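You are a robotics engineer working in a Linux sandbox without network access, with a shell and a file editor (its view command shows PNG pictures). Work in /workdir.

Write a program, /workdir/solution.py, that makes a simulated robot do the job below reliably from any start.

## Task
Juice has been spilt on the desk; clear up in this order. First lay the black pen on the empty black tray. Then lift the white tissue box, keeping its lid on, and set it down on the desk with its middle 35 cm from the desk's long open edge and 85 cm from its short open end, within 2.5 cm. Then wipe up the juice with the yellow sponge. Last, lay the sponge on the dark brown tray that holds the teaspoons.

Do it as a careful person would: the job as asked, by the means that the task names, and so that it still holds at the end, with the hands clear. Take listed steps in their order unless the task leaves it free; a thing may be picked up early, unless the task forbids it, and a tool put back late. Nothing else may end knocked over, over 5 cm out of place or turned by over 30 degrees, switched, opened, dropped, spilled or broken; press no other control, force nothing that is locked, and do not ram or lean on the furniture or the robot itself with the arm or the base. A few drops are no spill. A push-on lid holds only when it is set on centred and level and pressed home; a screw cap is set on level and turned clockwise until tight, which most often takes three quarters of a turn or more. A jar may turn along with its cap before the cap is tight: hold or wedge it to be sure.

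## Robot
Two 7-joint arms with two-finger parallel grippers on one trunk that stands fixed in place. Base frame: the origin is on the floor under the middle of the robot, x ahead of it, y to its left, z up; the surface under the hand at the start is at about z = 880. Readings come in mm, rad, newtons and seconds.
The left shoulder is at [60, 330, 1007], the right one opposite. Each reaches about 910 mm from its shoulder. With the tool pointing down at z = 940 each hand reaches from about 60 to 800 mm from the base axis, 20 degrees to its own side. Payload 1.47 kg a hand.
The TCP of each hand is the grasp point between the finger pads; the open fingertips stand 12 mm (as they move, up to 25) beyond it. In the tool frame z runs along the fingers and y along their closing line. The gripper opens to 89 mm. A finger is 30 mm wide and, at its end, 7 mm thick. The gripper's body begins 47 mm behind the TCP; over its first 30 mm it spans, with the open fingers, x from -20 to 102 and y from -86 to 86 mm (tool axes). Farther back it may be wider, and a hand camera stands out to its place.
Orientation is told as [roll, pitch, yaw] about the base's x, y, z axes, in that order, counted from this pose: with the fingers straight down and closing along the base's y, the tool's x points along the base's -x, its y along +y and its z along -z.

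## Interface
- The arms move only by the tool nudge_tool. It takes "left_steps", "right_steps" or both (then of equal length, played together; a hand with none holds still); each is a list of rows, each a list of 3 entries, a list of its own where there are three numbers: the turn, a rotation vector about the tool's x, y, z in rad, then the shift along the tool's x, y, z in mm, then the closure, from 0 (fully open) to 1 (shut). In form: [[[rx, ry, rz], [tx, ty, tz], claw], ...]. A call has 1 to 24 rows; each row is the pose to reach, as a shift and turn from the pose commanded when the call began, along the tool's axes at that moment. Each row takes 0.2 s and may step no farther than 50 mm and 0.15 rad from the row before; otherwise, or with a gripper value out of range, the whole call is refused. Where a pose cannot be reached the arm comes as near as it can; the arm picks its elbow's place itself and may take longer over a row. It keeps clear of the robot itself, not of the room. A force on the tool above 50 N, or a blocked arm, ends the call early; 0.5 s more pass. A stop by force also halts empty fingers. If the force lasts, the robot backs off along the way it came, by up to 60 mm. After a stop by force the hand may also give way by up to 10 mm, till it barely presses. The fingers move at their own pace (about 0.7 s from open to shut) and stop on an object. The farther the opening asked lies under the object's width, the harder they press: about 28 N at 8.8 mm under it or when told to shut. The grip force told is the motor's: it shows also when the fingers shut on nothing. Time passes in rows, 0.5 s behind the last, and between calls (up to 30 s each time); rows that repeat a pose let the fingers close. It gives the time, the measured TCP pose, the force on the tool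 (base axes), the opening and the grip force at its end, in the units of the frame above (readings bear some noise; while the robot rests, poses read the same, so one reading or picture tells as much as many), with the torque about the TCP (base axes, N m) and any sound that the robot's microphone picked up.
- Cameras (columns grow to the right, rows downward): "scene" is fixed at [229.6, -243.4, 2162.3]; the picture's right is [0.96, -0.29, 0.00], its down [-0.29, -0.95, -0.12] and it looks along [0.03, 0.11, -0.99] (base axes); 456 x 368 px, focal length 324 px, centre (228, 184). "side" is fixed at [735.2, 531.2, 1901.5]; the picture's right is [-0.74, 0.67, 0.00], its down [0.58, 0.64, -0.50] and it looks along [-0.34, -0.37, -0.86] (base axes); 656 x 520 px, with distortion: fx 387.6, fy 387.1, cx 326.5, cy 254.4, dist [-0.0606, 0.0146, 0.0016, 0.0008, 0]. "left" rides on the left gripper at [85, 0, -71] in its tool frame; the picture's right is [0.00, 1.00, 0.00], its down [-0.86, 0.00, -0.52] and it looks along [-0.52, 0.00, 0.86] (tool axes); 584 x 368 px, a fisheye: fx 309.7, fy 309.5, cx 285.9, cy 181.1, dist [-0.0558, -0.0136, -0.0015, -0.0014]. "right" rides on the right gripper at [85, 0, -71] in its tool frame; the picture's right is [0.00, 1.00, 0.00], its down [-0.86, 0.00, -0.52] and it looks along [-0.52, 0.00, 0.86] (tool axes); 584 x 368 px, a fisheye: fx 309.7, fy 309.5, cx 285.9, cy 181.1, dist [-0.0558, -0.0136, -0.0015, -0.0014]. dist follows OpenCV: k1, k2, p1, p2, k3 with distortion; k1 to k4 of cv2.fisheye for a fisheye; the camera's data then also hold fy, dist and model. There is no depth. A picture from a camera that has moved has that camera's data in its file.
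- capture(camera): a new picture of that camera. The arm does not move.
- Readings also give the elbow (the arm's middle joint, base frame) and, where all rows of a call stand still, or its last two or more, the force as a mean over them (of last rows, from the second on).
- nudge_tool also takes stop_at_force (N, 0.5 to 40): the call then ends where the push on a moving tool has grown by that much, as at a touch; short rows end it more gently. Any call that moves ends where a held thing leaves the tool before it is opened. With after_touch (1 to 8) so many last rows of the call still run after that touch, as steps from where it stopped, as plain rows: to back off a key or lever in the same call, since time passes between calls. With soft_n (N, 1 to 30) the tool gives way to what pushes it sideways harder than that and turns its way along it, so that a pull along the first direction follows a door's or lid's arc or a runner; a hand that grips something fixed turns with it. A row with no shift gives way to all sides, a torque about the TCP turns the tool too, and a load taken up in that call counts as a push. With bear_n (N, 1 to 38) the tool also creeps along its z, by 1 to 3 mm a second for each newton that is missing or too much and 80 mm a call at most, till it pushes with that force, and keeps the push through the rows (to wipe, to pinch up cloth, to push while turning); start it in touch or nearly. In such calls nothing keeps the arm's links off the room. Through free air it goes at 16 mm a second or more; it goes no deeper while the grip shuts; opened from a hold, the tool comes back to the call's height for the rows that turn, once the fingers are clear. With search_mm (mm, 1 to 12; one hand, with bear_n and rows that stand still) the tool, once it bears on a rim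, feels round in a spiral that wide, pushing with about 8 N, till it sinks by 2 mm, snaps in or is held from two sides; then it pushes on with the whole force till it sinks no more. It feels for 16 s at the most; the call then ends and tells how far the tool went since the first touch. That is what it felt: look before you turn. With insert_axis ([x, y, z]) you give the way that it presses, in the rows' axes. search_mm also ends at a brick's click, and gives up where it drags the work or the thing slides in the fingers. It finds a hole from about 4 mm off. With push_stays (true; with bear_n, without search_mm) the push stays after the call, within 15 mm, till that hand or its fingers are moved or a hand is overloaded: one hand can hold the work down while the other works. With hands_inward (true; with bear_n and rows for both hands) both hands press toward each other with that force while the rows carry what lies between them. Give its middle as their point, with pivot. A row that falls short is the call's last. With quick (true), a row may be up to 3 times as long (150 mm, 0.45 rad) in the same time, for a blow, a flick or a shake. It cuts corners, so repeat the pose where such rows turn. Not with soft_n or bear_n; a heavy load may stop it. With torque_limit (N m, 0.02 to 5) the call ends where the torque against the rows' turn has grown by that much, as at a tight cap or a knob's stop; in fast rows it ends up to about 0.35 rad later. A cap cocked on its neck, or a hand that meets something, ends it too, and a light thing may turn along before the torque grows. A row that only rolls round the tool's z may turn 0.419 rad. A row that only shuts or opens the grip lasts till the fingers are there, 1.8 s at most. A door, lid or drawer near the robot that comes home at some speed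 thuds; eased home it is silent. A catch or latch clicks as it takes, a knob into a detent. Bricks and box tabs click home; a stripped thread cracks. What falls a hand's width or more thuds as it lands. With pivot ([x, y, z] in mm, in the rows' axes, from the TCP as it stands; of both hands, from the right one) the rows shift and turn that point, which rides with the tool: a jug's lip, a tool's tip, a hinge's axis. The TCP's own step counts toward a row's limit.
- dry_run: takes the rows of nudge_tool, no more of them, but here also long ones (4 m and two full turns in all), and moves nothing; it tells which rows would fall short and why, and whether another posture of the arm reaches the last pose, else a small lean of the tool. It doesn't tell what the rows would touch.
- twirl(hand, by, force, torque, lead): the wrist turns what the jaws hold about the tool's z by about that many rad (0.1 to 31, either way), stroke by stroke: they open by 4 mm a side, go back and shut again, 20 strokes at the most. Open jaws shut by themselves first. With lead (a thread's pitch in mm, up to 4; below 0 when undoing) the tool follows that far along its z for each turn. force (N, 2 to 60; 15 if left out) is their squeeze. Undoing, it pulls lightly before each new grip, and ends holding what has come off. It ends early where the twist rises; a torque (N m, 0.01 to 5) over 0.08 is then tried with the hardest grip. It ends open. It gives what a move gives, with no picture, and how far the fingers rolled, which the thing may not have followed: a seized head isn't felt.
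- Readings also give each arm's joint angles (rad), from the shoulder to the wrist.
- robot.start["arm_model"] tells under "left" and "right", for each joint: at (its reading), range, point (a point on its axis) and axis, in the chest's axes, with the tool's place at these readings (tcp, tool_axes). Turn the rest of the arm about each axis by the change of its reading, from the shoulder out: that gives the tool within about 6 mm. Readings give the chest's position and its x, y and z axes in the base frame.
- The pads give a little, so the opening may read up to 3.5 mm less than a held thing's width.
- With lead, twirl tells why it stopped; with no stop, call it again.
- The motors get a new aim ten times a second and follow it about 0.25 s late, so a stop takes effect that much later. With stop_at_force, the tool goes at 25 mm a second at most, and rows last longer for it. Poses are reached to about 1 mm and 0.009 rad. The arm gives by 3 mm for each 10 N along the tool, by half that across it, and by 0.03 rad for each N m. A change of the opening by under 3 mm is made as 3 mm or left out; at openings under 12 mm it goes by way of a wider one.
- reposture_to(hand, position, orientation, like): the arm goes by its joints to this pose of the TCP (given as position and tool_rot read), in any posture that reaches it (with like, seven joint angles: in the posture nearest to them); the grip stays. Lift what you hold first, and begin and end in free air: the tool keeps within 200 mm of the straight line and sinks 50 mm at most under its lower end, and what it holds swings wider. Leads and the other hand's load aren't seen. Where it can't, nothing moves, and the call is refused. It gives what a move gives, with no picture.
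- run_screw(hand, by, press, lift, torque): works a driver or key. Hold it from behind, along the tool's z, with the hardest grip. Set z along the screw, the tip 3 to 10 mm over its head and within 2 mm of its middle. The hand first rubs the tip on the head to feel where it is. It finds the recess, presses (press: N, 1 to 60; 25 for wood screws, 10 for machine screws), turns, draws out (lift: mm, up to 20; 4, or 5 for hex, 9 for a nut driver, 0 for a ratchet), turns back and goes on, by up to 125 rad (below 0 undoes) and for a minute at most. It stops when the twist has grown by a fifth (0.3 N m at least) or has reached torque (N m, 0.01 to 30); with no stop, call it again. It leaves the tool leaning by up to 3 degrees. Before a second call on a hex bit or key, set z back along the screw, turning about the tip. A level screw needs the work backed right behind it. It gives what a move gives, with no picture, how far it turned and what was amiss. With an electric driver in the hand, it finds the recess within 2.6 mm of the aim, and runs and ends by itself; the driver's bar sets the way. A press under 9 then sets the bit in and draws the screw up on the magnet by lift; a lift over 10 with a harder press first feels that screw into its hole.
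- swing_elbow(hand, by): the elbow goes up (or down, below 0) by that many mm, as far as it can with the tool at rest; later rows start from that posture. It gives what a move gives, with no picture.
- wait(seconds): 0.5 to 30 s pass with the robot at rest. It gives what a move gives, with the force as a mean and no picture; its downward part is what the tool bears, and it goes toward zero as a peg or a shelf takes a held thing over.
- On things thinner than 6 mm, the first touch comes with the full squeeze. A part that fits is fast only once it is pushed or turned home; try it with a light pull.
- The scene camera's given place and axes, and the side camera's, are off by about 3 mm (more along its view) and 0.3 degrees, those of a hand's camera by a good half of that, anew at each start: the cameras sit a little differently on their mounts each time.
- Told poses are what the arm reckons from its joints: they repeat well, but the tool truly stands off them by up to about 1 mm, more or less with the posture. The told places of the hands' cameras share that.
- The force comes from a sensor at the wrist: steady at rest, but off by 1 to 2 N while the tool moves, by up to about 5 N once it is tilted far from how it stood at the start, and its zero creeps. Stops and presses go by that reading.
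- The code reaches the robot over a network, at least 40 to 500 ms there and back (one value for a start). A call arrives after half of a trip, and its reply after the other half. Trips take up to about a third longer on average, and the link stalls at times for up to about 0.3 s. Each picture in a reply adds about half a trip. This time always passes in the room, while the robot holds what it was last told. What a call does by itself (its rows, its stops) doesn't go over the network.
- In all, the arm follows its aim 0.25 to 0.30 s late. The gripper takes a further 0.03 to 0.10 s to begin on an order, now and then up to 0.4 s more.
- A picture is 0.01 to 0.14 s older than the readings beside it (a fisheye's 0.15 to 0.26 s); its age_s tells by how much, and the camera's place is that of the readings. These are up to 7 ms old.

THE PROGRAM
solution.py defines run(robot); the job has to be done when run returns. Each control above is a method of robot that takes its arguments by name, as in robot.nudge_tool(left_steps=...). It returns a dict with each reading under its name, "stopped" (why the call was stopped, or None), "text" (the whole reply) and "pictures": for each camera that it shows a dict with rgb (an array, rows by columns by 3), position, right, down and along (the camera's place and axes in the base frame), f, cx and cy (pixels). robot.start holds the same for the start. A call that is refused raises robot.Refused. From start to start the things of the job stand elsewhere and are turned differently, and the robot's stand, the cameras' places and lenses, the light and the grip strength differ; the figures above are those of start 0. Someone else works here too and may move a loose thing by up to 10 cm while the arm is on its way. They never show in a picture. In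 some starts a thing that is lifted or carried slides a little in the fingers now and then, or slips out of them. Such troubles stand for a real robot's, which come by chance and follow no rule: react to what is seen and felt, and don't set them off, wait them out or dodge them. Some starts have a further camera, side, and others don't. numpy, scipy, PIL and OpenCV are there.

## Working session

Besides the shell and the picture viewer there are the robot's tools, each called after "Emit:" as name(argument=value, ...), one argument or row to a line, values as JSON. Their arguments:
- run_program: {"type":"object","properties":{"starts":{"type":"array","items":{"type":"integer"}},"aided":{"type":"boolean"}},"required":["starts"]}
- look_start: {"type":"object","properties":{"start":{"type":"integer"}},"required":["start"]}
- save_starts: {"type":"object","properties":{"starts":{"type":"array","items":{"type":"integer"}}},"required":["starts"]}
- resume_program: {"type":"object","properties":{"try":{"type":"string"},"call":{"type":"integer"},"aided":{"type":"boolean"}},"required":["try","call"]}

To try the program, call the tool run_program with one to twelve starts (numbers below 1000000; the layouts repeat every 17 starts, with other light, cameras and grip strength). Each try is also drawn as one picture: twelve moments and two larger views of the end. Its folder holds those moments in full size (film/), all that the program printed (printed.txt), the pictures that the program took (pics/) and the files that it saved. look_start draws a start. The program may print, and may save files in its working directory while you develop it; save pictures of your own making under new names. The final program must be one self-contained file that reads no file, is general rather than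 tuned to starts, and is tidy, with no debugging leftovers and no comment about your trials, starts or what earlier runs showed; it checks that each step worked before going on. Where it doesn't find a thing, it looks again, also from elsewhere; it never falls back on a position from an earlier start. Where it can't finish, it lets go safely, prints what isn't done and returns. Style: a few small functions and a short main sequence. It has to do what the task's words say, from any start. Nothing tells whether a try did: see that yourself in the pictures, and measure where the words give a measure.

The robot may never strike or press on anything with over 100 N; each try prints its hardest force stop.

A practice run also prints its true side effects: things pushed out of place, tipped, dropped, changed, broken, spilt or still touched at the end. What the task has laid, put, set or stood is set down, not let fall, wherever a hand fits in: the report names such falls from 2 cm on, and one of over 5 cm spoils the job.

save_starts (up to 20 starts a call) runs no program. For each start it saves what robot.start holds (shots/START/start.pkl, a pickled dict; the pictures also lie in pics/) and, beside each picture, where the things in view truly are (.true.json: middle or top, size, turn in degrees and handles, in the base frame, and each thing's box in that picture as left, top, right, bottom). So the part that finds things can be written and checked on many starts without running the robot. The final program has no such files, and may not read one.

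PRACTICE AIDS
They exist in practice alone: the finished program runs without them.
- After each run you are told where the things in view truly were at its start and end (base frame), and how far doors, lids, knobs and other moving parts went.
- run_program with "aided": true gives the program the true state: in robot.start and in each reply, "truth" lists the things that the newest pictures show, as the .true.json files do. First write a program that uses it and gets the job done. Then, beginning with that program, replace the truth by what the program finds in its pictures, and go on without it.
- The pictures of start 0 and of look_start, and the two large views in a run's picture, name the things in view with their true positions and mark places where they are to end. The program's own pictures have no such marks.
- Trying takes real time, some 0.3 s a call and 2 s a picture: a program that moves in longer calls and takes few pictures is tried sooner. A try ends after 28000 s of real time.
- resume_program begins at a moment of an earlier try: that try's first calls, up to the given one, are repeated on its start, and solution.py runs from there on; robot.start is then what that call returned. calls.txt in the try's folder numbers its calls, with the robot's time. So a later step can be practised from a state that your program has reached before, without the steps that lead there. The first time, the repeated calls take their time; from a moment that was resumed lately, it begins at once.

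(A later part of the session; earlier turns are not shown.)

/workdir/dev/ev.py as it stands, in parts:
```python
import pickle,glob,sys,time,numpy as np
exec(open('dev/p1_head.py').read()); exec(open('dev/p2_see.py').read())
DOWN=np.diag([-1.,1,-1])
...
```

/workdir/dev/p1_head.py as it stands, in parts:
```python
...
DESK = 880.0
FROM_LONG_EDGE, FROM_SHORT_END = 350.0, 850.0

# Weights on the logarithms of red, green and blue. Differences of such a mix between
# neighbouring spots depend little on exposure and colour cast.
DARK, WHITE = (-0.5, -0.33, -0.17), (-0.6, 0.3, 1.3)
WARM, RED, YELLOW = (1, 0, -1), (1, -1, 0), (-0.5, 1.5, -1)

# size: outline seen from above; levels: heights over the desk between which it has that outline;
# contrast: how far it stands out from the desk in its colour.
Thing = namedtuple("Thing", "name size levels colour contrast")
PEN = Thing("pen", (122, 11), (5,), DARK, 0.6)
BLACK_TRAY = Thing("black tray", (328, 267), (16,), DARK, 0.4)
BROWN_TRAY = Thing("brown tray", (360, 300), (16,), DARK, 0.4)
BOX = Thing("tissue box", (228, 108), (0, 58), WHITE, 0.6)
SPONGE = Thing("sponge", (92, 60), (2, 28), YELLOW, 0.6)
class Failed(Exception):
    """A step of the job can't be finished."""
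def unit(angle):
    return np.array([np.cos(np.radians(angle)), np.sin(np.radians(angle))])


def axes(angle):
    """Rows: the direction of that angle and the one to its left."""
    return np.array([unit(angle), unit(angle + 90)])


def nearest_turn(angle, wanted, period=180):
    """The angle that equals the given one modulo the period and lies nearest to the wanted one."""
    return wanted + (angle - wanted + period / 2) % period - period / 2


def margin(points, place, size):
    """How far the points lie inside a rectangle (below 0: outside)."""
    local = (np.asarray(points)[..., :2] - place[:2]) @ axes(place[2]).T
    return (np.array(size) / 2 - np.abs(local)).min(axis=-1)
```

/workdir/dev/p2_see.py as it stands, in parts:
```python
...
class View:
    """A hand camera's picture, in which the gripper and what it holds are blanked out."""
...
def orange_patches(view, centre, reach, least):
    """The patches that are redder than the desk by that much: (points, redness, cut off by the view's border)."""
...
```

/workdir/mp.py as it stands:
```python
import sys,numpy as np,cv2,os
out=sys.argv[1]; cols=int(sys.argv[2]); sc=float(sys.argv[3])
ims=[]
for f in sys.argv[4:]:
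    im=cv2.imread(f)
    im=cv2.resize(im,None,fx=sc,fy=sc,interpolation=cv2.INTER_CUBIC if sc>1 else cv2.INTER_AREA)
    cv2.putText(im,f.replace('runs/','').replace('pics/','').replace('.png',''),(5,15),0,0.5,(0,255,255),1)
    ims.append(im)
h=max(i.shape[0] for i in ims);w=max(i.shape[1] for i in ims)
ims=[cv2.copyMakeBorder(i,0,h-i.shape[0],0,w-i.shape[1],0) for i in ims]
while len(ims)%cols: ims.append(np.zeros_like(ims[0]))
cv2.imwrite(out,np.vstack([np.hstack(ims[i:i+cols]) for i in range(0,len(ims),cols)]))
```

```bash
cd /workdir; python3 - <<'E'
s=open('dev/p1_head.py').read()
s=s.replace('''FROM_LONG_EDGE, FROM_SHORT_END = 350.0, 850.0
''','''FROM_LONG_EDGE, FROM_SHORT_END = 350.0, 850.0
TRAY_FLOOR = 4.0  # over the desk
LIFT = 40.0  # things are carried low, just clear of the trays' rims
HIGH = DESK + 365  # a hand up here clears all that stands on the desk
TRIES = 5

WIDE = 89.0
TOOL_DOWN = np.diag([-1.0, 1.0, -1.0])
SIDE = {"left": 1, "right": -1}
SHOULDER = {"left": np.array([60, 330]), "right": np.array([60, -330])}
# Where each hand looks from when it searches: (x, y, yaw).
LOOKOUTS = {"left": [(370, 340, 25), (480, 170, 90), (330, 130, 10), (380, 470, 60), (300, 380, 90)],
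            "right": [(370, -300, -15), (400, -440, -70), (330, -110, -10), (480, -200, -90), (270, -420, -90)]}
''')
open('dev/p1_head.py','w').write(s)
E
cat > dev/p3_move.py <<'E'
# ---------------------------------------------------------------- moving

def tip_length(opening):
    """How far the fingertips stand beyond the TCP."""
    return np.interp(opening, [22, 40, 62, WIDE], [25.2, 24.3, 20.7, 12.5])


def block(xs, ys, zs):
    return np.array(np.meshgrid(xs, ys, zs), float).reshape(3, -1).T


def gripper_blocks(opening):
    """Corners of convex blocks, in the tool frame, that enclose what a hand's camera sees of its gripper."""
    half, tip = opening / 2, tip_length(opening)

    def section(inner, outer, z):
        return block([-15, 15], [half + inner, half + outer], [z])
    finger = np.vstack([section(-3, 9, tip), section(-3, 19, tip - 58)])
    knuckle = np.vstack([section(4, 28, tip - 40), section(4, 48, tip - 62), section(4, 48, -70)])
    return [finger, knuckle, finger * [1, -1, 1], knuckle * [1, -1, 1], block([-20, 18], [-80, 0, 80], [-56, -75])]


def easy_yaw(hand, spot, direction, period=180):
    """The yaw along a direction that keeps the wrist well inside its range over that spot."""
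    x, y = spot[:2] - SHOULDER[hand]
    return nearest_turn(direction, np.degrees(np.arctan2(y, x)) + 140 * SIDE[hand], period)


class Hands:
    """Both hands, moved in straight lines between poses of the base frame."""

    def __init__(self, robot):
        self.robot, self.now = robot, robot.start
        self.opening = {"left": WIDE, "right": WIDE}

    def read(self, hand, name):
        return np.array(self.now[f"{hand}_{name}"], float)

    def frame(self, hand):
        return self.read(hand, "position"), Rotation.from_euler("xyz", self.read(hand, "tool_rot")).as_matrix() @ TOOL_DOWN

    def pose(self, hand):
        _, pitch, yaw = np.degrees(self.read(hand, "tool_rot"))
        return np.append(self.read(hand, "position"), [nearest_turn(yaw, 140 * SIDE[hand], 360), pitch])

    def rows(self, hand, poses):
        position, turn = self.frame(hand)
        aims = Rotation.from_euler("zy"[::-1], np.array(poses)[:, :2:-1], degrees=True).as_matrix() @ TOOL_DOWN
        return [[Rotation.from_matrix(turn.T @ aim).as_rotvec().tolist(), ((pose[:3] - position) @ turn).tolist(),
                 1 - self.opening[hand] / WIDE] for pose, aim in zip(poses, aims)]

    def play(self, paths, **options):
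        """Runs through the given poses; tells whether it got to their end unstopped."""
        self.now = self.robot.nudge_tool(**{f"{hand}_steps": self.rows(hand, poses) for hand, poses in paths.items()},
                                         **options)
        return not self.now["stopped"]

    def move(self, goals, stride=45, **options):
        """Eases the hands to their goals, by at most the stride a row; tells whether nothing stopped them."""
        for _ in range(6):
            ways = {hand: np.array(goal, float) - self.pose(hand) for hand, goal in goals.items()}
            strides = max(max(np.linalg.norm(way[:3]) / stride, np.linalg.norm(way[3:]) / 7.5) for way in ways.values())
            count = int(1.5 * strides) + 1
            time = np.linspace(0, 1, min(count, 24) + 1)[1:, None]
            shares = time ** 2 * (3 - 2 * time) * min(1, 24 / count)
            if not self.play({hand: self.pose(hand) + shares * way for hand, way in ways.items()}, **options):
                return False
            if count <= 24:
                return True
        return False

    def level(self, hand, height, stride=45, **options):
        """Moves a hand straight up or down to that height over the desk."""
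        goal = self.pose(hand)
        goal[2] = DESK + height
        return self.move({hand: goal}, stride, **options)

    def height(self, hand):
        return self.pose(hand)[2] - DESK

    def feel_down(self, hand, height, force=4):
        """Lowers a hand gently till it touches or reaches that height; gives the height reached."""
        for _ in range(3):
            before = self.height(hand)
            if self.level(hand, height, 5, stop_at_force=force) or before - self.height(hand) < 1.5:
                break
            if self.height(hand) < height + 5:
                break
        return self.height(hand)

    def grip(self, hand, opening):
        self.opening[hand] = opening
        self.play({hand: [self.pose(hand)]})

    def view(self, hand):
        position, turn = self.frame(hand)
        blocks = [position + corners @ turn.T for corners in gripper_blocks(self.read(hand, "grip_width"))]
        return View(self.robot.capture(camera=hand)["pictures"][hand], blocks)

    def go_high(self, **spots):
        """Raises hands out of whatever they are near, then takes them to (x, y, yaw) with the cameras looking down."""
        low = {hand: self.pose(hand) for hand in spots if self.height(hand) < 130}
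        if low:
            self.move({hand: [*pose[:2], DESK + 150, *pose[3:]] for hand, pose in low.items()})
        self.opening.update({hand: WIDE for hand in spots})
        self.move({hand: (x, y, HIGH, yaw, 15) for hand, (x, y, yaw) in spots.items()})

    def search(self, hand, name, finder, first=0):
        """What the finder makes of the first view that shows it, from one lookout after another."""
        spots = LOOKOUTS[hand]
        for x, y, yaw in spots[first:] + spots[:first]:
            if np.abs(self.pose(hand) - (x, y, HIGH, yaw, 15)).max() > 8:
                self.go_high(**{hand: (x, y, yaw)})
            found = finder(self.view(hand))
            if found is not None:
                return found
        raise Failed(f"the {name} is nowhere to be seen")

    def locate(self, hand, thing, first=0, skip=()):
        return self.search(hand, thing.name, lambda view: find(view, thing, skip=skip), first)


E
cat > dev/p4_job.py <<'E'
# ---------------------------------------------------------------- the job

def close_in(hands, hand, thing, place, heights, opening, skip=()):
    """Comes down over a thing in stages, following it with the camera. Gives its place, or None if it is lost."""
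    hands.opening[hand] = opening
    for height in heights:
        for _ in range(3):
            hands.move({hand: (*place[:2], DESK + height, easy_yaw(hand, place, place[2]), 0)})
            seen = find(hands.view(hand), thing, place, skip)
            if seen is None:
                return None
            still = np.linalg.norm(seen[:2] - place[:2]) < 12 and abs(nearest_turn(seen[2] - place[2], 0)) < 10
            place = seen
            if still:
                break
    hands.move({hand: (*place[:2], DESK + heights[-1], nearest_turn(place[2], hands.pose(hand)[3]), 0)})
    return place


def let_go(hands, hand, opening):
    hands.grip(hand, opening)
    hands.level(hand, 130, 25)


def holds_pen(hands):
    return 5 < hands.read("right", "grip_width") < 17


def pick_pen(hands, pen, skip):
    pen = close_in(hands, "right", PEN, pen, (150, 75), 40, skip)
    if pen is None:
        return False
    touch = hands.feel_down("right", tip_length(40) - 3)
    if touch < tip_length(40) + 5:
        hands.level("right", touch + 2)
        hands.grip("right", 0)
        if holds_pen(hands):
            return True
    let_go(hands, "right", 40)
    return False


def lay_pen(hands, tray):
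    """Takes the pen that the right hand has just gripped to the middle of the tray."""
    rest = hands.height("right")
    yaw = hands.pose("right")[3]
    hands.level("right", rest + LIFT, 12)
    if holds_pen(hands):
        hands.move({"right": (*tray[:2], DESK + rest + LIFT, yaw, 0)}, 25)
    if holds_pen(hands):
        hands.feel_down("right", rest + TRAY_FLOOR - 2)
    laid = holds_pen(hands)
    let_go(hands, "right", 35)
    hands.view("right")
    return hands.pose("right") if laid else None


def put_pen_on_tray(hands, corner):
    floor = (np.append(corner[:2] - 510 * unit(corner[2]), corner[2]), (1000, 5000))
    for _ in range(TRIES):
        tray = hands.locate("right", BLACK_TRAY)
        skip = [floor, (tray, np.add(BLACK_TRAY.size, 8))]
        if pick_pen(hands, hands.locate("right", PEN, skip=skip), skip):
            laid = lay_pen(hands, tray)
            if laid is not None and margin(laid, hands.locate("right", BLACK_TRAY), BLACK_TRAY.size) > 90:
                return
    raise Failed("the pen couldn't be brought to the tray")


def box_poses(box, gap, height):
    """Poses on either side of the box, the open fingers slanting toward it and their tips that far from its walls."""
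    across = nearest_turn(box[2] + 90, 90)
    reach = (BOX.size[1] / 2 + 19 + gap) * unit(across)
    return {hand: (*(box[:2] + side * reach), DESK + height, across - 90 + 90 * side, 45) for hand, side in SIDE.items()}


def hands_apart(hands):
    return hands.read("left", "position") - hands.read("right", "position")


def load(hands):
    return -sum(hands.read(hand, "contact_force")[2] for hand in SIDE)


def carry_box(hands, shift, stride=14):
    """Shifts both hands while they press the box between them; tells whether it is still there."""
    pivot = (hands_apart(hands) / 2 @ hands.frame("right")[1]).tolist()
    press = dict(bear_n=22, hands_inward=True, pivot=pivot)
    if np.any(shift):
        done = hands.move({hand: hands.pose(hand) + (*shift, 0, 0) for hand in SIDE}, stride, **press)
    else:
        done = hands.play({hand: [hands.pose(hand)] * 8 for hand in SIDE}, **press)
    return done and abs(np.linalg.norm(hands_apart(hands)) - BOX.size[1] - 37) < 7


def shift_box(hands, box, goal):
    """One try at lifting the box between both hands and setting it down at the goal."""
    hands.opening.update(left=WIDE, right=WIDE)
    for height in (150, 95):
        for _ in range(3):
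            hands.move(box_poses(box, 30, height))
            seen = [place for place in (find(hands.view(hand), BOX, box) for hand in SIDE) if place is not None]
            if not seen:
                return
            before, box = box, np.mean([[*place[:2], nearest_turn(place[2], box[2])] for place in seen], axis=0)
            if np.linalg.norm(box[:2] - before[:2]) < 10:
                break
    hands.move(box_poses(box, 18, 95))
    if hands.move(box_poses(box, 18, 27), 6, stop_at_force=7):
        empty = load(hands)
        hands.move(box_poses(box, 1, 27), 6)
        held = carry_box(hands, (0, 0, 0))
        way = goal - box[:2]
        legs = int(np.linalg.norm(way) / 80) + 1
        middle = hands.read("right", "position")[:2] + hands_apart(hands)[:2] / 2
        held = held and carry_box(hands, (0, 0, LIFT), 7)
        for left in range(legs, 0, -1):
            held = held and load(hands) - empty > 1.0
            now = hands.read("right", "position")[:2] + hands_apart(hands)[:2] / 2
            held = held and carry_box(hands, (*((middle + way - now) / left), 0))
        if held and load(hands) - empty > 1.0:
            carry_box(hands, (0, 0, 26 - (hands.height("left") + hands.height("right")) / 2), 6)
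    outward = np.append(hands_apart(hands)[:2] / np.linalg.norm(hands_apart(hands)[:2]), [0, 0, 0])
    hands.move({hand: hands.pose(hand) + 20 * side * outward for hand, side in SIDE.items()}, 6)
    hands.move({hand: hands.pose(hand) + 15 * side * outward + (0, 0, 125, 0, 0) for hand, side in SIDE.items()}, 30)


def move_box(hands, corner):
    goal = corner[:2] + np.array([FROM_LONG_EDGE, -FROM_SHORT_END]) @ axes(corner[2])
    box = hands.locate("right", BOX, 2)
    for _ in range(TRIES):
        shift_box(hands, box, goal)
        seen = [place for place in (find(hands.view(hand), BOX) for hand in SIDE) if place is not None]
        if len(seen) < 2:
            hands.go_high(left=LOOKOUTS["left"][0])
            seen = [hands.locate("right", BOX, 2)]
        box = np.append(np.mean(seen, axis=0)[:2], seen[0][2])
        if np.linalg.norm(box[:2] - goal) < 11:
            return
    raise Failed("the box couldn't be set down at its place")


def holds_sponge(hands):
    return hands.read("left", "grip_force") > 2.5 and hands.read("left", "grip_width") > 30


def pick_sponge(hands):
    for _ in range(TRIES):
        sponge = close_in(hands, "left", SPONGE, hands.locate("left", SPONGE), (160, 85), 80)
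        if sponge is not None and hands.feel_down("left", 33) < 37:
            hands.grip("left", 42)
            if holds_sponge(hands) and hands.level("left", 33 + LIFT, 12) and holds_sponge(hands):
                return
        let_go(hands, "left", 80)
    raise Failed("the sponge couldn't be picked up")


def wipe_over(hands, points):
    """Presses the sponge on the desk and takes it to and fro over the points, in overlapping lanes."""
    low, high = points.min(axis=0), points.max(axis=0)
    lanes = np.linspace(low[1] + 10, high[1] - 10, int((high[1] - low[1]) / 40) + 1) if high[1] - low[1] > 40 else [(low[1] + high[1]) / 2]
    stops = [(x, y) for y in lanes for x in (low[0] - 12, high[0] + 12, low[0] - 12)]
    hands.move({"left": (*stops[0], hands.pose("left")[2], 90, 0)}, 25)
    if not holds_sponge(hands):
        return
    hands.feel_down("left", 33, 3)
    for stop in stops[1:]:
        if holds_sponge(hands):
            hands.move({"left": (*stop, hands.pose("left")[2], 90, 0)}, 14, bear_n=5)
    hands.level("left", 33 + LIFT, 12)


def wipe_juice(hands):
    hands.go_high(left=LOOKOUTS["left"][0], right=LOOKOUTS["right"][0])
    puddle = hands.search("left", "juice", find_juice)
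    middle = (puddle.min(axis=0) + puddle.max(axis=0)) / 2
    hands.go_high(right=(middle[0], middle[1] - 330, -10))
    wet = puddle
    for _ in range(TRIES + 2):
        if not holds_sponge(hands):
            pick_sponge(hands)
        wipe_over(hands, wet)
        if holds_sponge(hands):
            hands.move({"left": (middle[0], puddle[:, 1].max() + 110, hands.pose("left")[2], 90, 0)}, 25)
        else:
            hands.go_high(left=LOOKOUTS["left"][0])
        area = (np.append(middle, 0), np.ptp(puddle, axis=0) + 70)
        left = [points for points, _, _ in orange_patches(hands.view("right"), middle, 150, 0.07)
                if margin(points.mean(axis=0), *area) > 0]
        if not left:
            return
        wet = np.vstack(left)
    raise Failed("some juice is left")


def see_brown_tray(view):
    tray = find(view, BROWN_TRAY)
    return None if tray is None else (tray, free_spot(view, tray))


def put_sponge_on_tray(hands, spot):
    for _ in range(TRIES):
        if not holds_sponge(hands):
            pick_sponge(hands)
        hands.move({"left": (*spot[:2], hands.pose("left")[2], nearest_turn(spot[2], 100), 0)}, 25)
        if holds_sponge(hands):
            hands.feel_down("left", 33 + TRAY_FLOOR - 1)
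        let_go(hands, "left", 78)
        tray, spot = hands.search("left", BROWN_TRAY.name, see_brown_tray, 1)
        if margin(hands.locate("left", SPONGE, 1), tray, BROWN_TRAY.size) > 55:
            return
    raise Failed("the sponge couldn't be brought to the tray")


def run(robot):
    hands = Hands(robot)
    hands.go_high(left=LOOKOUTS["left"][0], right=LOOKOUTS["right"][0])
    corner = hands.search("left", "desk's corner", find_corner)
    put_pen_on_tray(hands, corner)
    move_box(hands, corner)
    hands.go_high(right=LOOKOUTS["right"][0])
    _, spot = hands.search("left", BROWN_TRAY.name, see_brown_tray, 1)
    wipe_juice(hands)
    put_sponge_on_tray(hands, spot)
E
cat > dev/p9_dev.py <<'E'


# ======== development logging
import pickle as _pk, traceback as _tb, inspect as _ins
_LOG=[]; _OUT=[]
def _say(*a): _OUT.append(' '.join(str(x) for x in a))
def _caller():
    return '/'.join(f.function for f in _ins.stack(0)[2:8][::-1] if f.function not in('_run','run','move','play','<listcomp>','<genexpr>','<lambda>','<module>') and f.filename==_ins.stack(0)[0].filename)
class _Spy:
    def __init__(s,robot): s.r=robot; s.start=robot.start; s.Refused=robot.Refused; s.n=0; s.last=robot.start
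    def __getattr__(s,name):
        def call(**k):
            r=getattr(s.r,name)(**k); s.n+=1
            if name=='capture':
                _LOG.append(dict(n=s.n,cam=k['camera'],pic=r['pictures'][k['camera']],truth=r.get('truth'),who=_caller(),now={a:b for a,b in s.last.items() if a not in('pictures','truth','text')}))
                _say(s.n,'capture',k['camera'],_caller())
            elif name=='dry_run': _say(s.n,'dry',r['text'][:300])
            else:
                s.last=r
                hs=[h for h in SIDE if h+'_steps' in k or k.get('hand')==h] or list(SIDE)
                t=r['text']; extra=t[t.find('chest axes'):].split('\n')[1:]
                extra=[x for x in extra if x and not x.startswith(('stops so far','hardest'))]
                _say(s.n,'t%.1f'%r['t'],_caller(),*['%s %s %d,%d F%s w%.1f/%.1f e%d'%(h[0].upper(),r[h+'_position'],round(np.degrees(r[h+'_tool_rot'][2])),round(np.degrees(r[h+'_tool_rot'][1])),r[h+'_contact_force'],r[h+'_grip_width'],r[h+'_grip_force'],r[h+'_elbow'][2]) for h in hs],'; '.join(x.replace('the force on the tool changed by as much as was asked; the commanded pose now lies on the row\'s line, as far along as the tool got','touch') for x in extra)[:260])
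            return r
        return call
def _wrap(fn):
    def w(view,*a,**k):
        p=fn(view,*a,**k); msg=''
        if a and isinstance(a[0],Thing):
            msg=a[0].name; T=[t for t in (_LOG[-1]['truth'] or []) if t['name']==a[0].name]
            if T: msg+=' true %s %s'%(T[0].get('centre',T[0].get('top')),T[0].get('yaw',''))
            _LOG[-1].setdefault('finds',[]).append((a[0].name,a[1:],k,p))
        _say('      ',fn.__name__,None if p is None else (np.round(p,1).tolist() if np.size(p)<5 else np.round(p.mean(0)).tolist()),'score',np.round(getattr(view,'score',0),2),msg)
        return p
    return w
find,find_corner,find_juice,free_spot=map(_wrap,(find,find_corner,find_juice,free_spot))
_run=run
def run(robot):
    try: _run(_Spy(robot))
    except BaseException: _say(_tb.format_exc()); print(_tb.format_exc()[-300:])
    finally:
        open('trace.txt','w').write('\n'.join(_OUT)+'\n')
        _pk.dump(_LOG,open('log.pkl','wb'))
E
cat > build.sh <<'E'
#!/bin/sh
cd /workdir
cat dev/p1_head.py dev/p2_see.py dev/p3_move.py dev/p4_job.py > dev/core.py
if [ "$1" = final ]; then grep -v 'view.score' dev/core.py > solution.py; else cat dev/core.py dev/p9_dev.py > solution.py; fi
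python3 -c "import ast;ast.parse(open('solution.py').read())"
E
chmod +x build.sh; ./build.sh
```

```text
(no output)
```

Emit:
run_program(
  starts=[0],
  aided=true,
)

```text
start 0: the program ran to its end; ended at 129 s after 73 calls; force stops 0; side effects: none; picture: runs/008_start0/film.png
truly, at the start (base frame, mm): pen middle [199.0, -202.0, 885.0], turned 94.0 degrees; black tray top [368.0, -488.0, 884.0], turned 171.0 degrees; tissue box middle [360.0, 0.0, 907.0], turned 180.0 degrees; desk top top [541.0, -78.0, 880.0], turned 180.0 degrees; sponge middle [350.0, 300.0, 895.0]; brown tray top [665.0, 240.0, 884.0], turned 180.0 degrees; tissue box lid middle [360.0, 0.0, 935.0], turned 180.0 degrees; tissue middle [360.0, 0.0, 930.0], its own corners [[455.0, 46.0, 930.0], [265.0, 46.0, 930.0], [265.0, -46.0, 930.0], [455.0, -46.0, 930.0]], 100% lying open; serving tray middle [368.0, -488.0, 889.0], turned 171.0 degrees; teaspoon middle [653.0, 240.0, 891.0], turned -90.0 degrees; coaster middle [710.0, 15.0, 883.0], turned -165.0 degrees
truly, at the end (base frame, mm): pen middle [368.0, -485.0, 889.0], turned 94.0 degrees; black tray top [368.0, -488.0, 884.0], turned 171.0 degrees; tissue box middle [529.0, -132.0, 907.0], turned 179.0 degrees; desk top top [541.0, -78.0, 880.0], turned 180.0 degrees; sponge middle [573.0, 186.0, 899.0]; brown tray top [665.0, 240.0, 884.0], turned 180.0 degrees; tissue box lid middle [529.0, -132.0, 935.0], turned 179.0 degrees; tissue middle [529.0, -133.0, 930.0], its own corners [[625.0, -89.0, 930.0], [435.0, -85.0, 930.0], [433.0, -177.0, 930.0], [623.0, -181.0, 930.0]], 100% lying open; teaspoon middle [653.0, 240.0, 891.0], turned -90.0 degrees; tea tray middle [665.0, 240.0, 889.0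], turned 180.0 degrees; teaspoon middle [685.0, 240.0, 891.0], turned -90.0 degrees; tea stick middle [751.0, 305.0, 950.0], turned 180.0 degrees; tea stick middle [772.0, 293.0, 950.0], turned 180.0 degrees; tea stick middle [772.0, 317.0, 950.0], turned 180.0 degrees; sugar dish middle [765.0, 175.0, 906.0], turned 180.0 degrees; kettle lid middle [631.0, 564.0, 1095.0], turned to -0.0 degrees (shut 0.0, open 82.0)
truly, parts that move: kettle lid turns from 0 (shut) to 82 (open) degrees: -0 at the start, -0 to -0 on the way, -0 at the end; kettle switch turns from 0 (shut) to 14 (open) degrees: 0 at the start, 0 to 0 on the way, 0 at the end; socket switch turns from -7 (shut) to 7 (open) degrees: -7 at the start, -7 to -7 on the way, -7 at the end; channel down key slides from 0 (shut) to 1 (open) mm: -0 at the start, -0 to -0 on the way, -0 at the end; ok key slides from 0 (shut) to 1 (open) mm: -0 at the start, -0 to -0 on the way, -0 at the end; spray bottle trigger turns from 0 (shut) to 20 (open) degrees: -0 at the start, -0 to -0 on the way, -0 at the end
```

```bash
cd /workdir
sed -e 's/put_pen_on_tray/P/;s/move_box\/shift_box/B/;s/wipe_juice/W/;s/put_sponge_on_tray/S/' runs/008_start0/trace.txt | grep -v capture | cut -c1-190
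```

```text
1 t2.0 go_high L [369.9, 340.2, 1245.8] 25,15 F[-0.1, 0.0, -0.1] w88.9/0.0 e1302 R [370.8, -300.5, 1245.2] -15,15 F[0.8, -0.3, 0.1] w88.9/0.1 e1301 
       find_corner [181.4, 718.6, 0.0] score [324.24   1.3 ] 
       find [366.3, -488.0, 171.0] score 1.0 black tray true [368.0, -488.0, 884.0] 171.0
       find [197.2, -206.7, 95.0] score 0.67 pen true [199.0, -202.0, 885.0] 94.0
5 t7.0 P/pick_pen/close_in R [196.8, -207.3, 1028.8] -85,0 F[0.0, 0.0, -0.2] w39.9/0.0 e1188 
       find [198.5, -202.1, 94.0] score 0.76 pen true [199.0, -202.0, 885.0] 94.0
7 t8.4 P/pick_pen/close_in R [198.7, -201.6, 955.7] -86,0 F[-0.1, 0.0, -0.2] w39.9/0.0 e1184 
       find [198.6, -205.1, 94.0] score 0.75 pen true [199.0, -202.0, 885.0] 94.0
9 t9.4 P/pick_pen/close_in R [198.6, -205.1, 954.7] -86,0 F[0.1, 0.0, -0.3] w39.9/0.0 e1179 
10 t13.4 P/pick_pen/feel_down/level R [198.6, -205.6, 904.0] -86,0 F[-0.2, -0.3, 0.4] w39.9/0.0 e1179 stopped in row 17 (right hand): touch
11 t14.2 P/pick_pen/level R [198.5, -205.4, 906.3] -86,0 F[0.2, 0.1, -0.1] w39.9/0.1 e1179 
12 t15.0 P/pick_pen/grip R [198.6, -205.3, 906.3] -86,0 F[0.0, -0.3, 0.1] w10.1/27.7 e1182 
13 t16.9 P/lay_pen/level R [198.5, -205.4, 946.2] -86,0 F[-0.2, 0.0, -0.3] w10.1/27.7 e1180 
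14 t21.5 P/lay_pen R [366.8, -487.9, 944.9] -86,0 F[-0.1, 0.0, -0.3] w10.1/28.2 e1280 
15 t24.6 P/lay_pen/feel_down/level R [366.6, -488.4, 910.2] -86,0 F[-0.2, -0.1, 0.4] w10.1/28.3 e1284 stopped in row 11 (right hand): touch
16 t25.4 P/lay_pen/let_go/grip R [366.6, -488.4, 910.1] -86,0 F[0.1, 0.0, 0.0] w34.6/0.1 e1284 
17 t27.2 P/lay_pen/let_go/level R [366.5, -487.8, 1010.5] -86,0 F[-0.2, -0.1, -0.3] w34.6/0.0 e1276 
19 t31.1 P/locate/search/go_high R [370.2, -301.3, 1245.4] -15,15 F[0.3, -0.4, 0.2] w88.5/0.1 e1303 
       find [365.8, -488.4, 171.0] score 1.0 black tray true [368.0, -488.0, 884.0] 171.0
21 t33.5 move_box/locate/search/go_high R [329.4, -109.6, 1244.6] -10,15 F[0.5, -0.3, 0.1] w88.5/0.1 e1303 
       find [355.2, 4.6, 0.0] score 0.94 tissue box true [360.0, 0.0, 907.0] 180.0
23 t38.2 B L [354.9, 107.4, 1029.6] 90,45 F[-0.2, 0.4, 0.2] w88.9/0.1 e1276 R [354.7, -98.6, 1029.9] -90,45 F[-0.5, -0.4, 0.5] w88.5/0.1 e1274 
       find [364.7, -6.4, 0.0] score 0.91 tissue box true [360.0, 0.0, 907.0] 180.0
       find [362.2, 8.6, 0.0] score 0.92 tissue box true [360.0, 0.0, 907.0] 180.0
26 t39.6 B L [363.8, 104.3, 975.0] 90,45 F[0.2, 0.1, -0.2] w88.9/0.1 e1287 R [363.7, -102.5, 974.6] -90,45 F[-0.4, -0.6, 0.2] w88.5/0.0 e1284 
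       find [361.9, -2.9, -1.0] score 0.88 tissue box true [360.0, 0.0, 907.0] 180.0
       find [360.2, 8.0, 177.0] score 0.84 tissue box true [360.0, 0.0, 907.0] 180.0
29 t40.8 B L [363.6, 93.1, 974.9] 88,45 F[-0.3, 0.4, -0.1] w88.9/0.1 e1289 R [357.9, -88.2, 975.0] -92,45 F[-0.8, -0.2, -0.1] w88.5/0.0 e1284 
30 t45.1 B L [364.3, 93.3, 907.2] 88,45 F[-0.1, 0.0, -0.5] w88.9/0.0 e1299 R [358.2, -87.8, 907.1] -92,45 F[-0.6, -0.4, 0.2] w88.5/0.1 e1297 
31 t46.7 B L [364.1, 76.5, 907.2] 88,45 F[-0.2, 0.8, -0.2] w88.9/0.1 e1302 R [358.2, -72.0, 907.2] -92,45 F[-0.9, -1.1, 0.1] w88.5/0.6 e1299 
32 t49.0 B/carry_box L [366.1, 75.8, 907.0] 88,45 F[0.3, 21.7, 1.6] w89.2/0.7 e1302 R [359.4, -69.8, 906.9] -92,45 F[-2.6, -21.5, 2.6] w89.2/1.6 e1299 
33 t51.4 B/carry_box L [366.1, 75.6, 946.2] 88,45 F[1.4, 21.6, -1.4] w89.2/0.5 e1297 R [359.2, -69.6, 945.3] -92,45 F[-2.0, -21.9, -1.3] w89.2/1.6 e1292 
34 t53.6 B/carry_box L [424.3, 31.5, 945.6] 88,45 F[1.3, 21.2, -1.8] w89.2/0.4 e1304 R [417.2, -113.8, 946.3] -92,45 F[-2.0, -20.6, -0.9] w89.2/1.1 e1301 
35 t55.9 B/carry_box L [481.1, -14.1, 945.9] 88,45 F[0.8, 21.0, -1.9] w89.2/0.7 e1292 R [473.6, -159.1, 947.5] -92,45 F[-1.3, -21.1, -0.6] w89.2/2.4 e1303 
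36 t58.1 B/carry_box L [537.9, -58.9, 944.5] 88,44 F[0.5, 22.1, -1.8] w89.2/1.2 e1267 R [529.9, -203.8, 947.9] -92,45 F[-1.4, -22.0, -0.4] w89.2/1.9 e1293 
37 t60.9 B/carry_box L [538.7, -59.3, 906.9] 88,45 F[0.5, 22.1, 1.3] w89.2/0.6 e1258 R [530.9, -204.2, 908.2] -92,45 F[-1.3, -23.4, -0.2] w89.2/2.4 e1287 
38 t62.7 B L [532.1, -56.1, 906.8] 88,45 F[0.1, -0.1, 0.0] w88.9/0.0 e1260 R [527.2, -207.0, 906.9] -92,45 F[-0.4, -0.2, 0.2] w88.5/0.1 e1284 
39 t64.7 B L [532.9, -40.8, 1031.9] 88,45 F[-0.1, 0.4, -0.2] w88.9/0.0 e1285 R [526.1, -223.2, 1032.6] -92,45 F[-0.5, -0.4, 0.3] w88.5/0.1 e1300 
       find [531.3, -137.1, -1.0] score 0.92 tissue box true [529.0, -132.0, 907.0] 179.0
       find [530.8, -124.1, -2.0] score 0.93 tissue box true [529.0, -132.0, 907.0] 179.0
42 t69.7 go_high R [370.7, -300.0, 1244.8] -15,15 F[0.4, -0.6, 0.0] w88.5/0.2 e1302 
43 t72.6 search/go_high L [480.6, 169.8, 1245.5] 90,15 F[0.2, 0.0, -0.1] w88.9/0.2 e1300 
       find [673.7, 236.9, 0.0] score 0.79 brown tray true [665.0, 240.0, 884.0] 180.0
       free_spot [573.7, 180.9, 90.0] score 0.79 
45 t76.4 W/go_high L [370.4, 340.0, 1246.0] 25,15 F[0.0, 0.4, -0.3] w88.9/0.1 e1303 R [370.3, -299.7, 1245.0] -15,15 F[0.4, -0.3, 0.4] w88.5/0.0 e1302 
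       find_juice [348.0, 177.0] score 0.23 
47 t78.4 W/go_high R [346.3, -149.4, 1245.4] -10,15 F[0.4, -0.1, 0.1] w88.5/0.0 e1304 
       find [348.6, 298.9, 80.0] score 0.94 sponge true [350.0, 300.0, 895.0] 
49 t81.9 W/pick_sponge/close_in L [348.5, 299.2, 1039.1] 80,0 F[0.0, 0.2, 0.0] w80.1/0.0 e1269 
       find [350.5, 295.6, 79.0] score 0.94 sponge true [350.0, 300.0, 895.0] 
51 t83.3 W/pick_sponge/close_in L [350.4, 296.3, 965.6] 79,0 F[-0.1, -0.3, -0.1] w80.1/0.1 e1272 
       find [353.6, 296.1, 80.0] score 0.94 sponge true [350.0, 300.0, 895.0] 
53 t84.4 W/pick_sponge/close_in L [353.7, 295.4, 964.8] 80,0 F[0.3, 0.1, 0.0] w80.1/0.1 e1274 
54 t88.2 W/pick_sponge/feel_down/level L [354.2, 295.2, 913.0] 80,0 F[-0.3, 0.1, -0.1] w80.1/0.0 e1281 
55 t89.4 W/pick_sponge/grip L [354.6, 295.3, 915.1] 80,0 F[-0.2, 0.2, 3.7] w44.4/6.7 e1281 
56 t91.0 W/pick_sponge/level L [354.0, 295.4, 951.6] 80,0 F[0.0, 0.2, -0.3] w44.1/5.3 e1277 
57 t93.7 W/wipe_over L [284.6, 152.4, 952.1] 90,0 F[-0.2, 0.2, -0.3] w44.1/4.9 e1271 
58 t96.6 W/wipe_over/feel_down/level L [284.2, 152.2, 917.4] 90,0 F[-0.4, 0.1, 1.5] w44.1/6.3 e1277 stopped in row 12 (left hand): touch
59 t100.0 W/wipe_over L [409.2, 153.4, 913.7] 90,0 F[-3.0, 0.2, 4.3] w44.4/6.6 e1305 
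60 t103.4 W/wipe_over L [287.2, 152.8, 912.5] 90,0 F[2.8, 0.2, 4.3] w44.4/6.6 e1279 
61 t105.2 W/wipe_over L [282.4, 205.8, 912.3] 90,0 F[-0.1, -2.8, 5.0] w44.4/6.8 e1259 
62 t108.7 W/wipe_over L [407.8, 207.9, 912.1] 90,0 F[-3.5, 0.2, 5.0] w44.4/6.7 e1304 
63 t112.1 W/wipe_over L [287.1, 207.0, 911.9] 90,0 F[3.1, 0.4, 4.9] w44.4/7.1 e1259 
64 t113.9 W/wipe_over/level L [284.9, 207.3, 949.4] 90,0 F[-0.1, 0.1, -0.3] w44.1/5.3 e1256 
65 t116.3 W L [346.3, 327.2, 949.2] 90,0 F[-0.2, -0.4, -0.3] w44.1/5.1 e1270 
67 t120.5 S L [573.7, 181.6, 948.6] 90,0 F[0.2, 0.2, -0.8] w44.1/5.2 e1280 
68 t123.2 S/feel_down/level L [574.4, 181.1, 920.2] 90,0 F[-0.3, 0.4, 1.4] w44.1/6.6 e1277 stopped in row 10 (left hand): touch
69 t124.6 S/let_go/grip L [573.9, 181.4, 919.6] 90,0 F[-0.1, 0.0, -0.4] w78.0/0.1 e1277 
70 t126.4 S/let_go/level L [574.1, 181.5, 1010.8] 90,0 F[-0.1, 0.3, -0.2] w78.0/0.0 e1284 
71 t128.8 S/search/go_high L [481.1, 170.0, 1244.3] 90,15 F[0.4, 0.3, -0.1] w88.9/0.2 e1300 
       find [672.5, 236.8, 0.0] score 0.8 brown tray true [665.0, 240.0, 884.0] 180.0
       free_spot [572.5, 302.8, 90.0] score 0.8 
       find [575.9, 183.3, 90.0] score 0.94 sponge true [573.0, 186.0, 899.0] 
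```

```bash
cd /workdir; cat > lv.py <<'E'
# lv.py OUT COLS GAIN run:n ...  -> montage of logged captures
import sys,pickle,cv2,numpy as np
ims=[]
for a in sys.argv[4:]:
    r,ns=a.split(':'); log=pickle.load(open(f'runs/{r}/log.pkl','rb'))
    for n in ns.split(','):
        e=[e for e in log if e['n']==int(n)][0]
        im=np.clip(e['pic']['rgb'][...,::-1]*float(sys.argv[3]),0,255).astype(np.uint8).copy()
        cv2.putText(im,f"{r}:{n} {e['cam']}",(5,15),0,0.5,(0,255,255),1); ims.append(im)
c=int(sys.argv[2])
while len(ims)%c: ims.append(np.zeros_like(ims[0]))
cv2.imwrite(sys.argv[1],np.vstack([np.hstack(ims[i:i+c]) for i in range(0,len(ims),c)]))
E
python3 lv.py /tmp/a.png 3 1.4 008_start0:8,18,20,28,66,72
```

```text
(no output)
```

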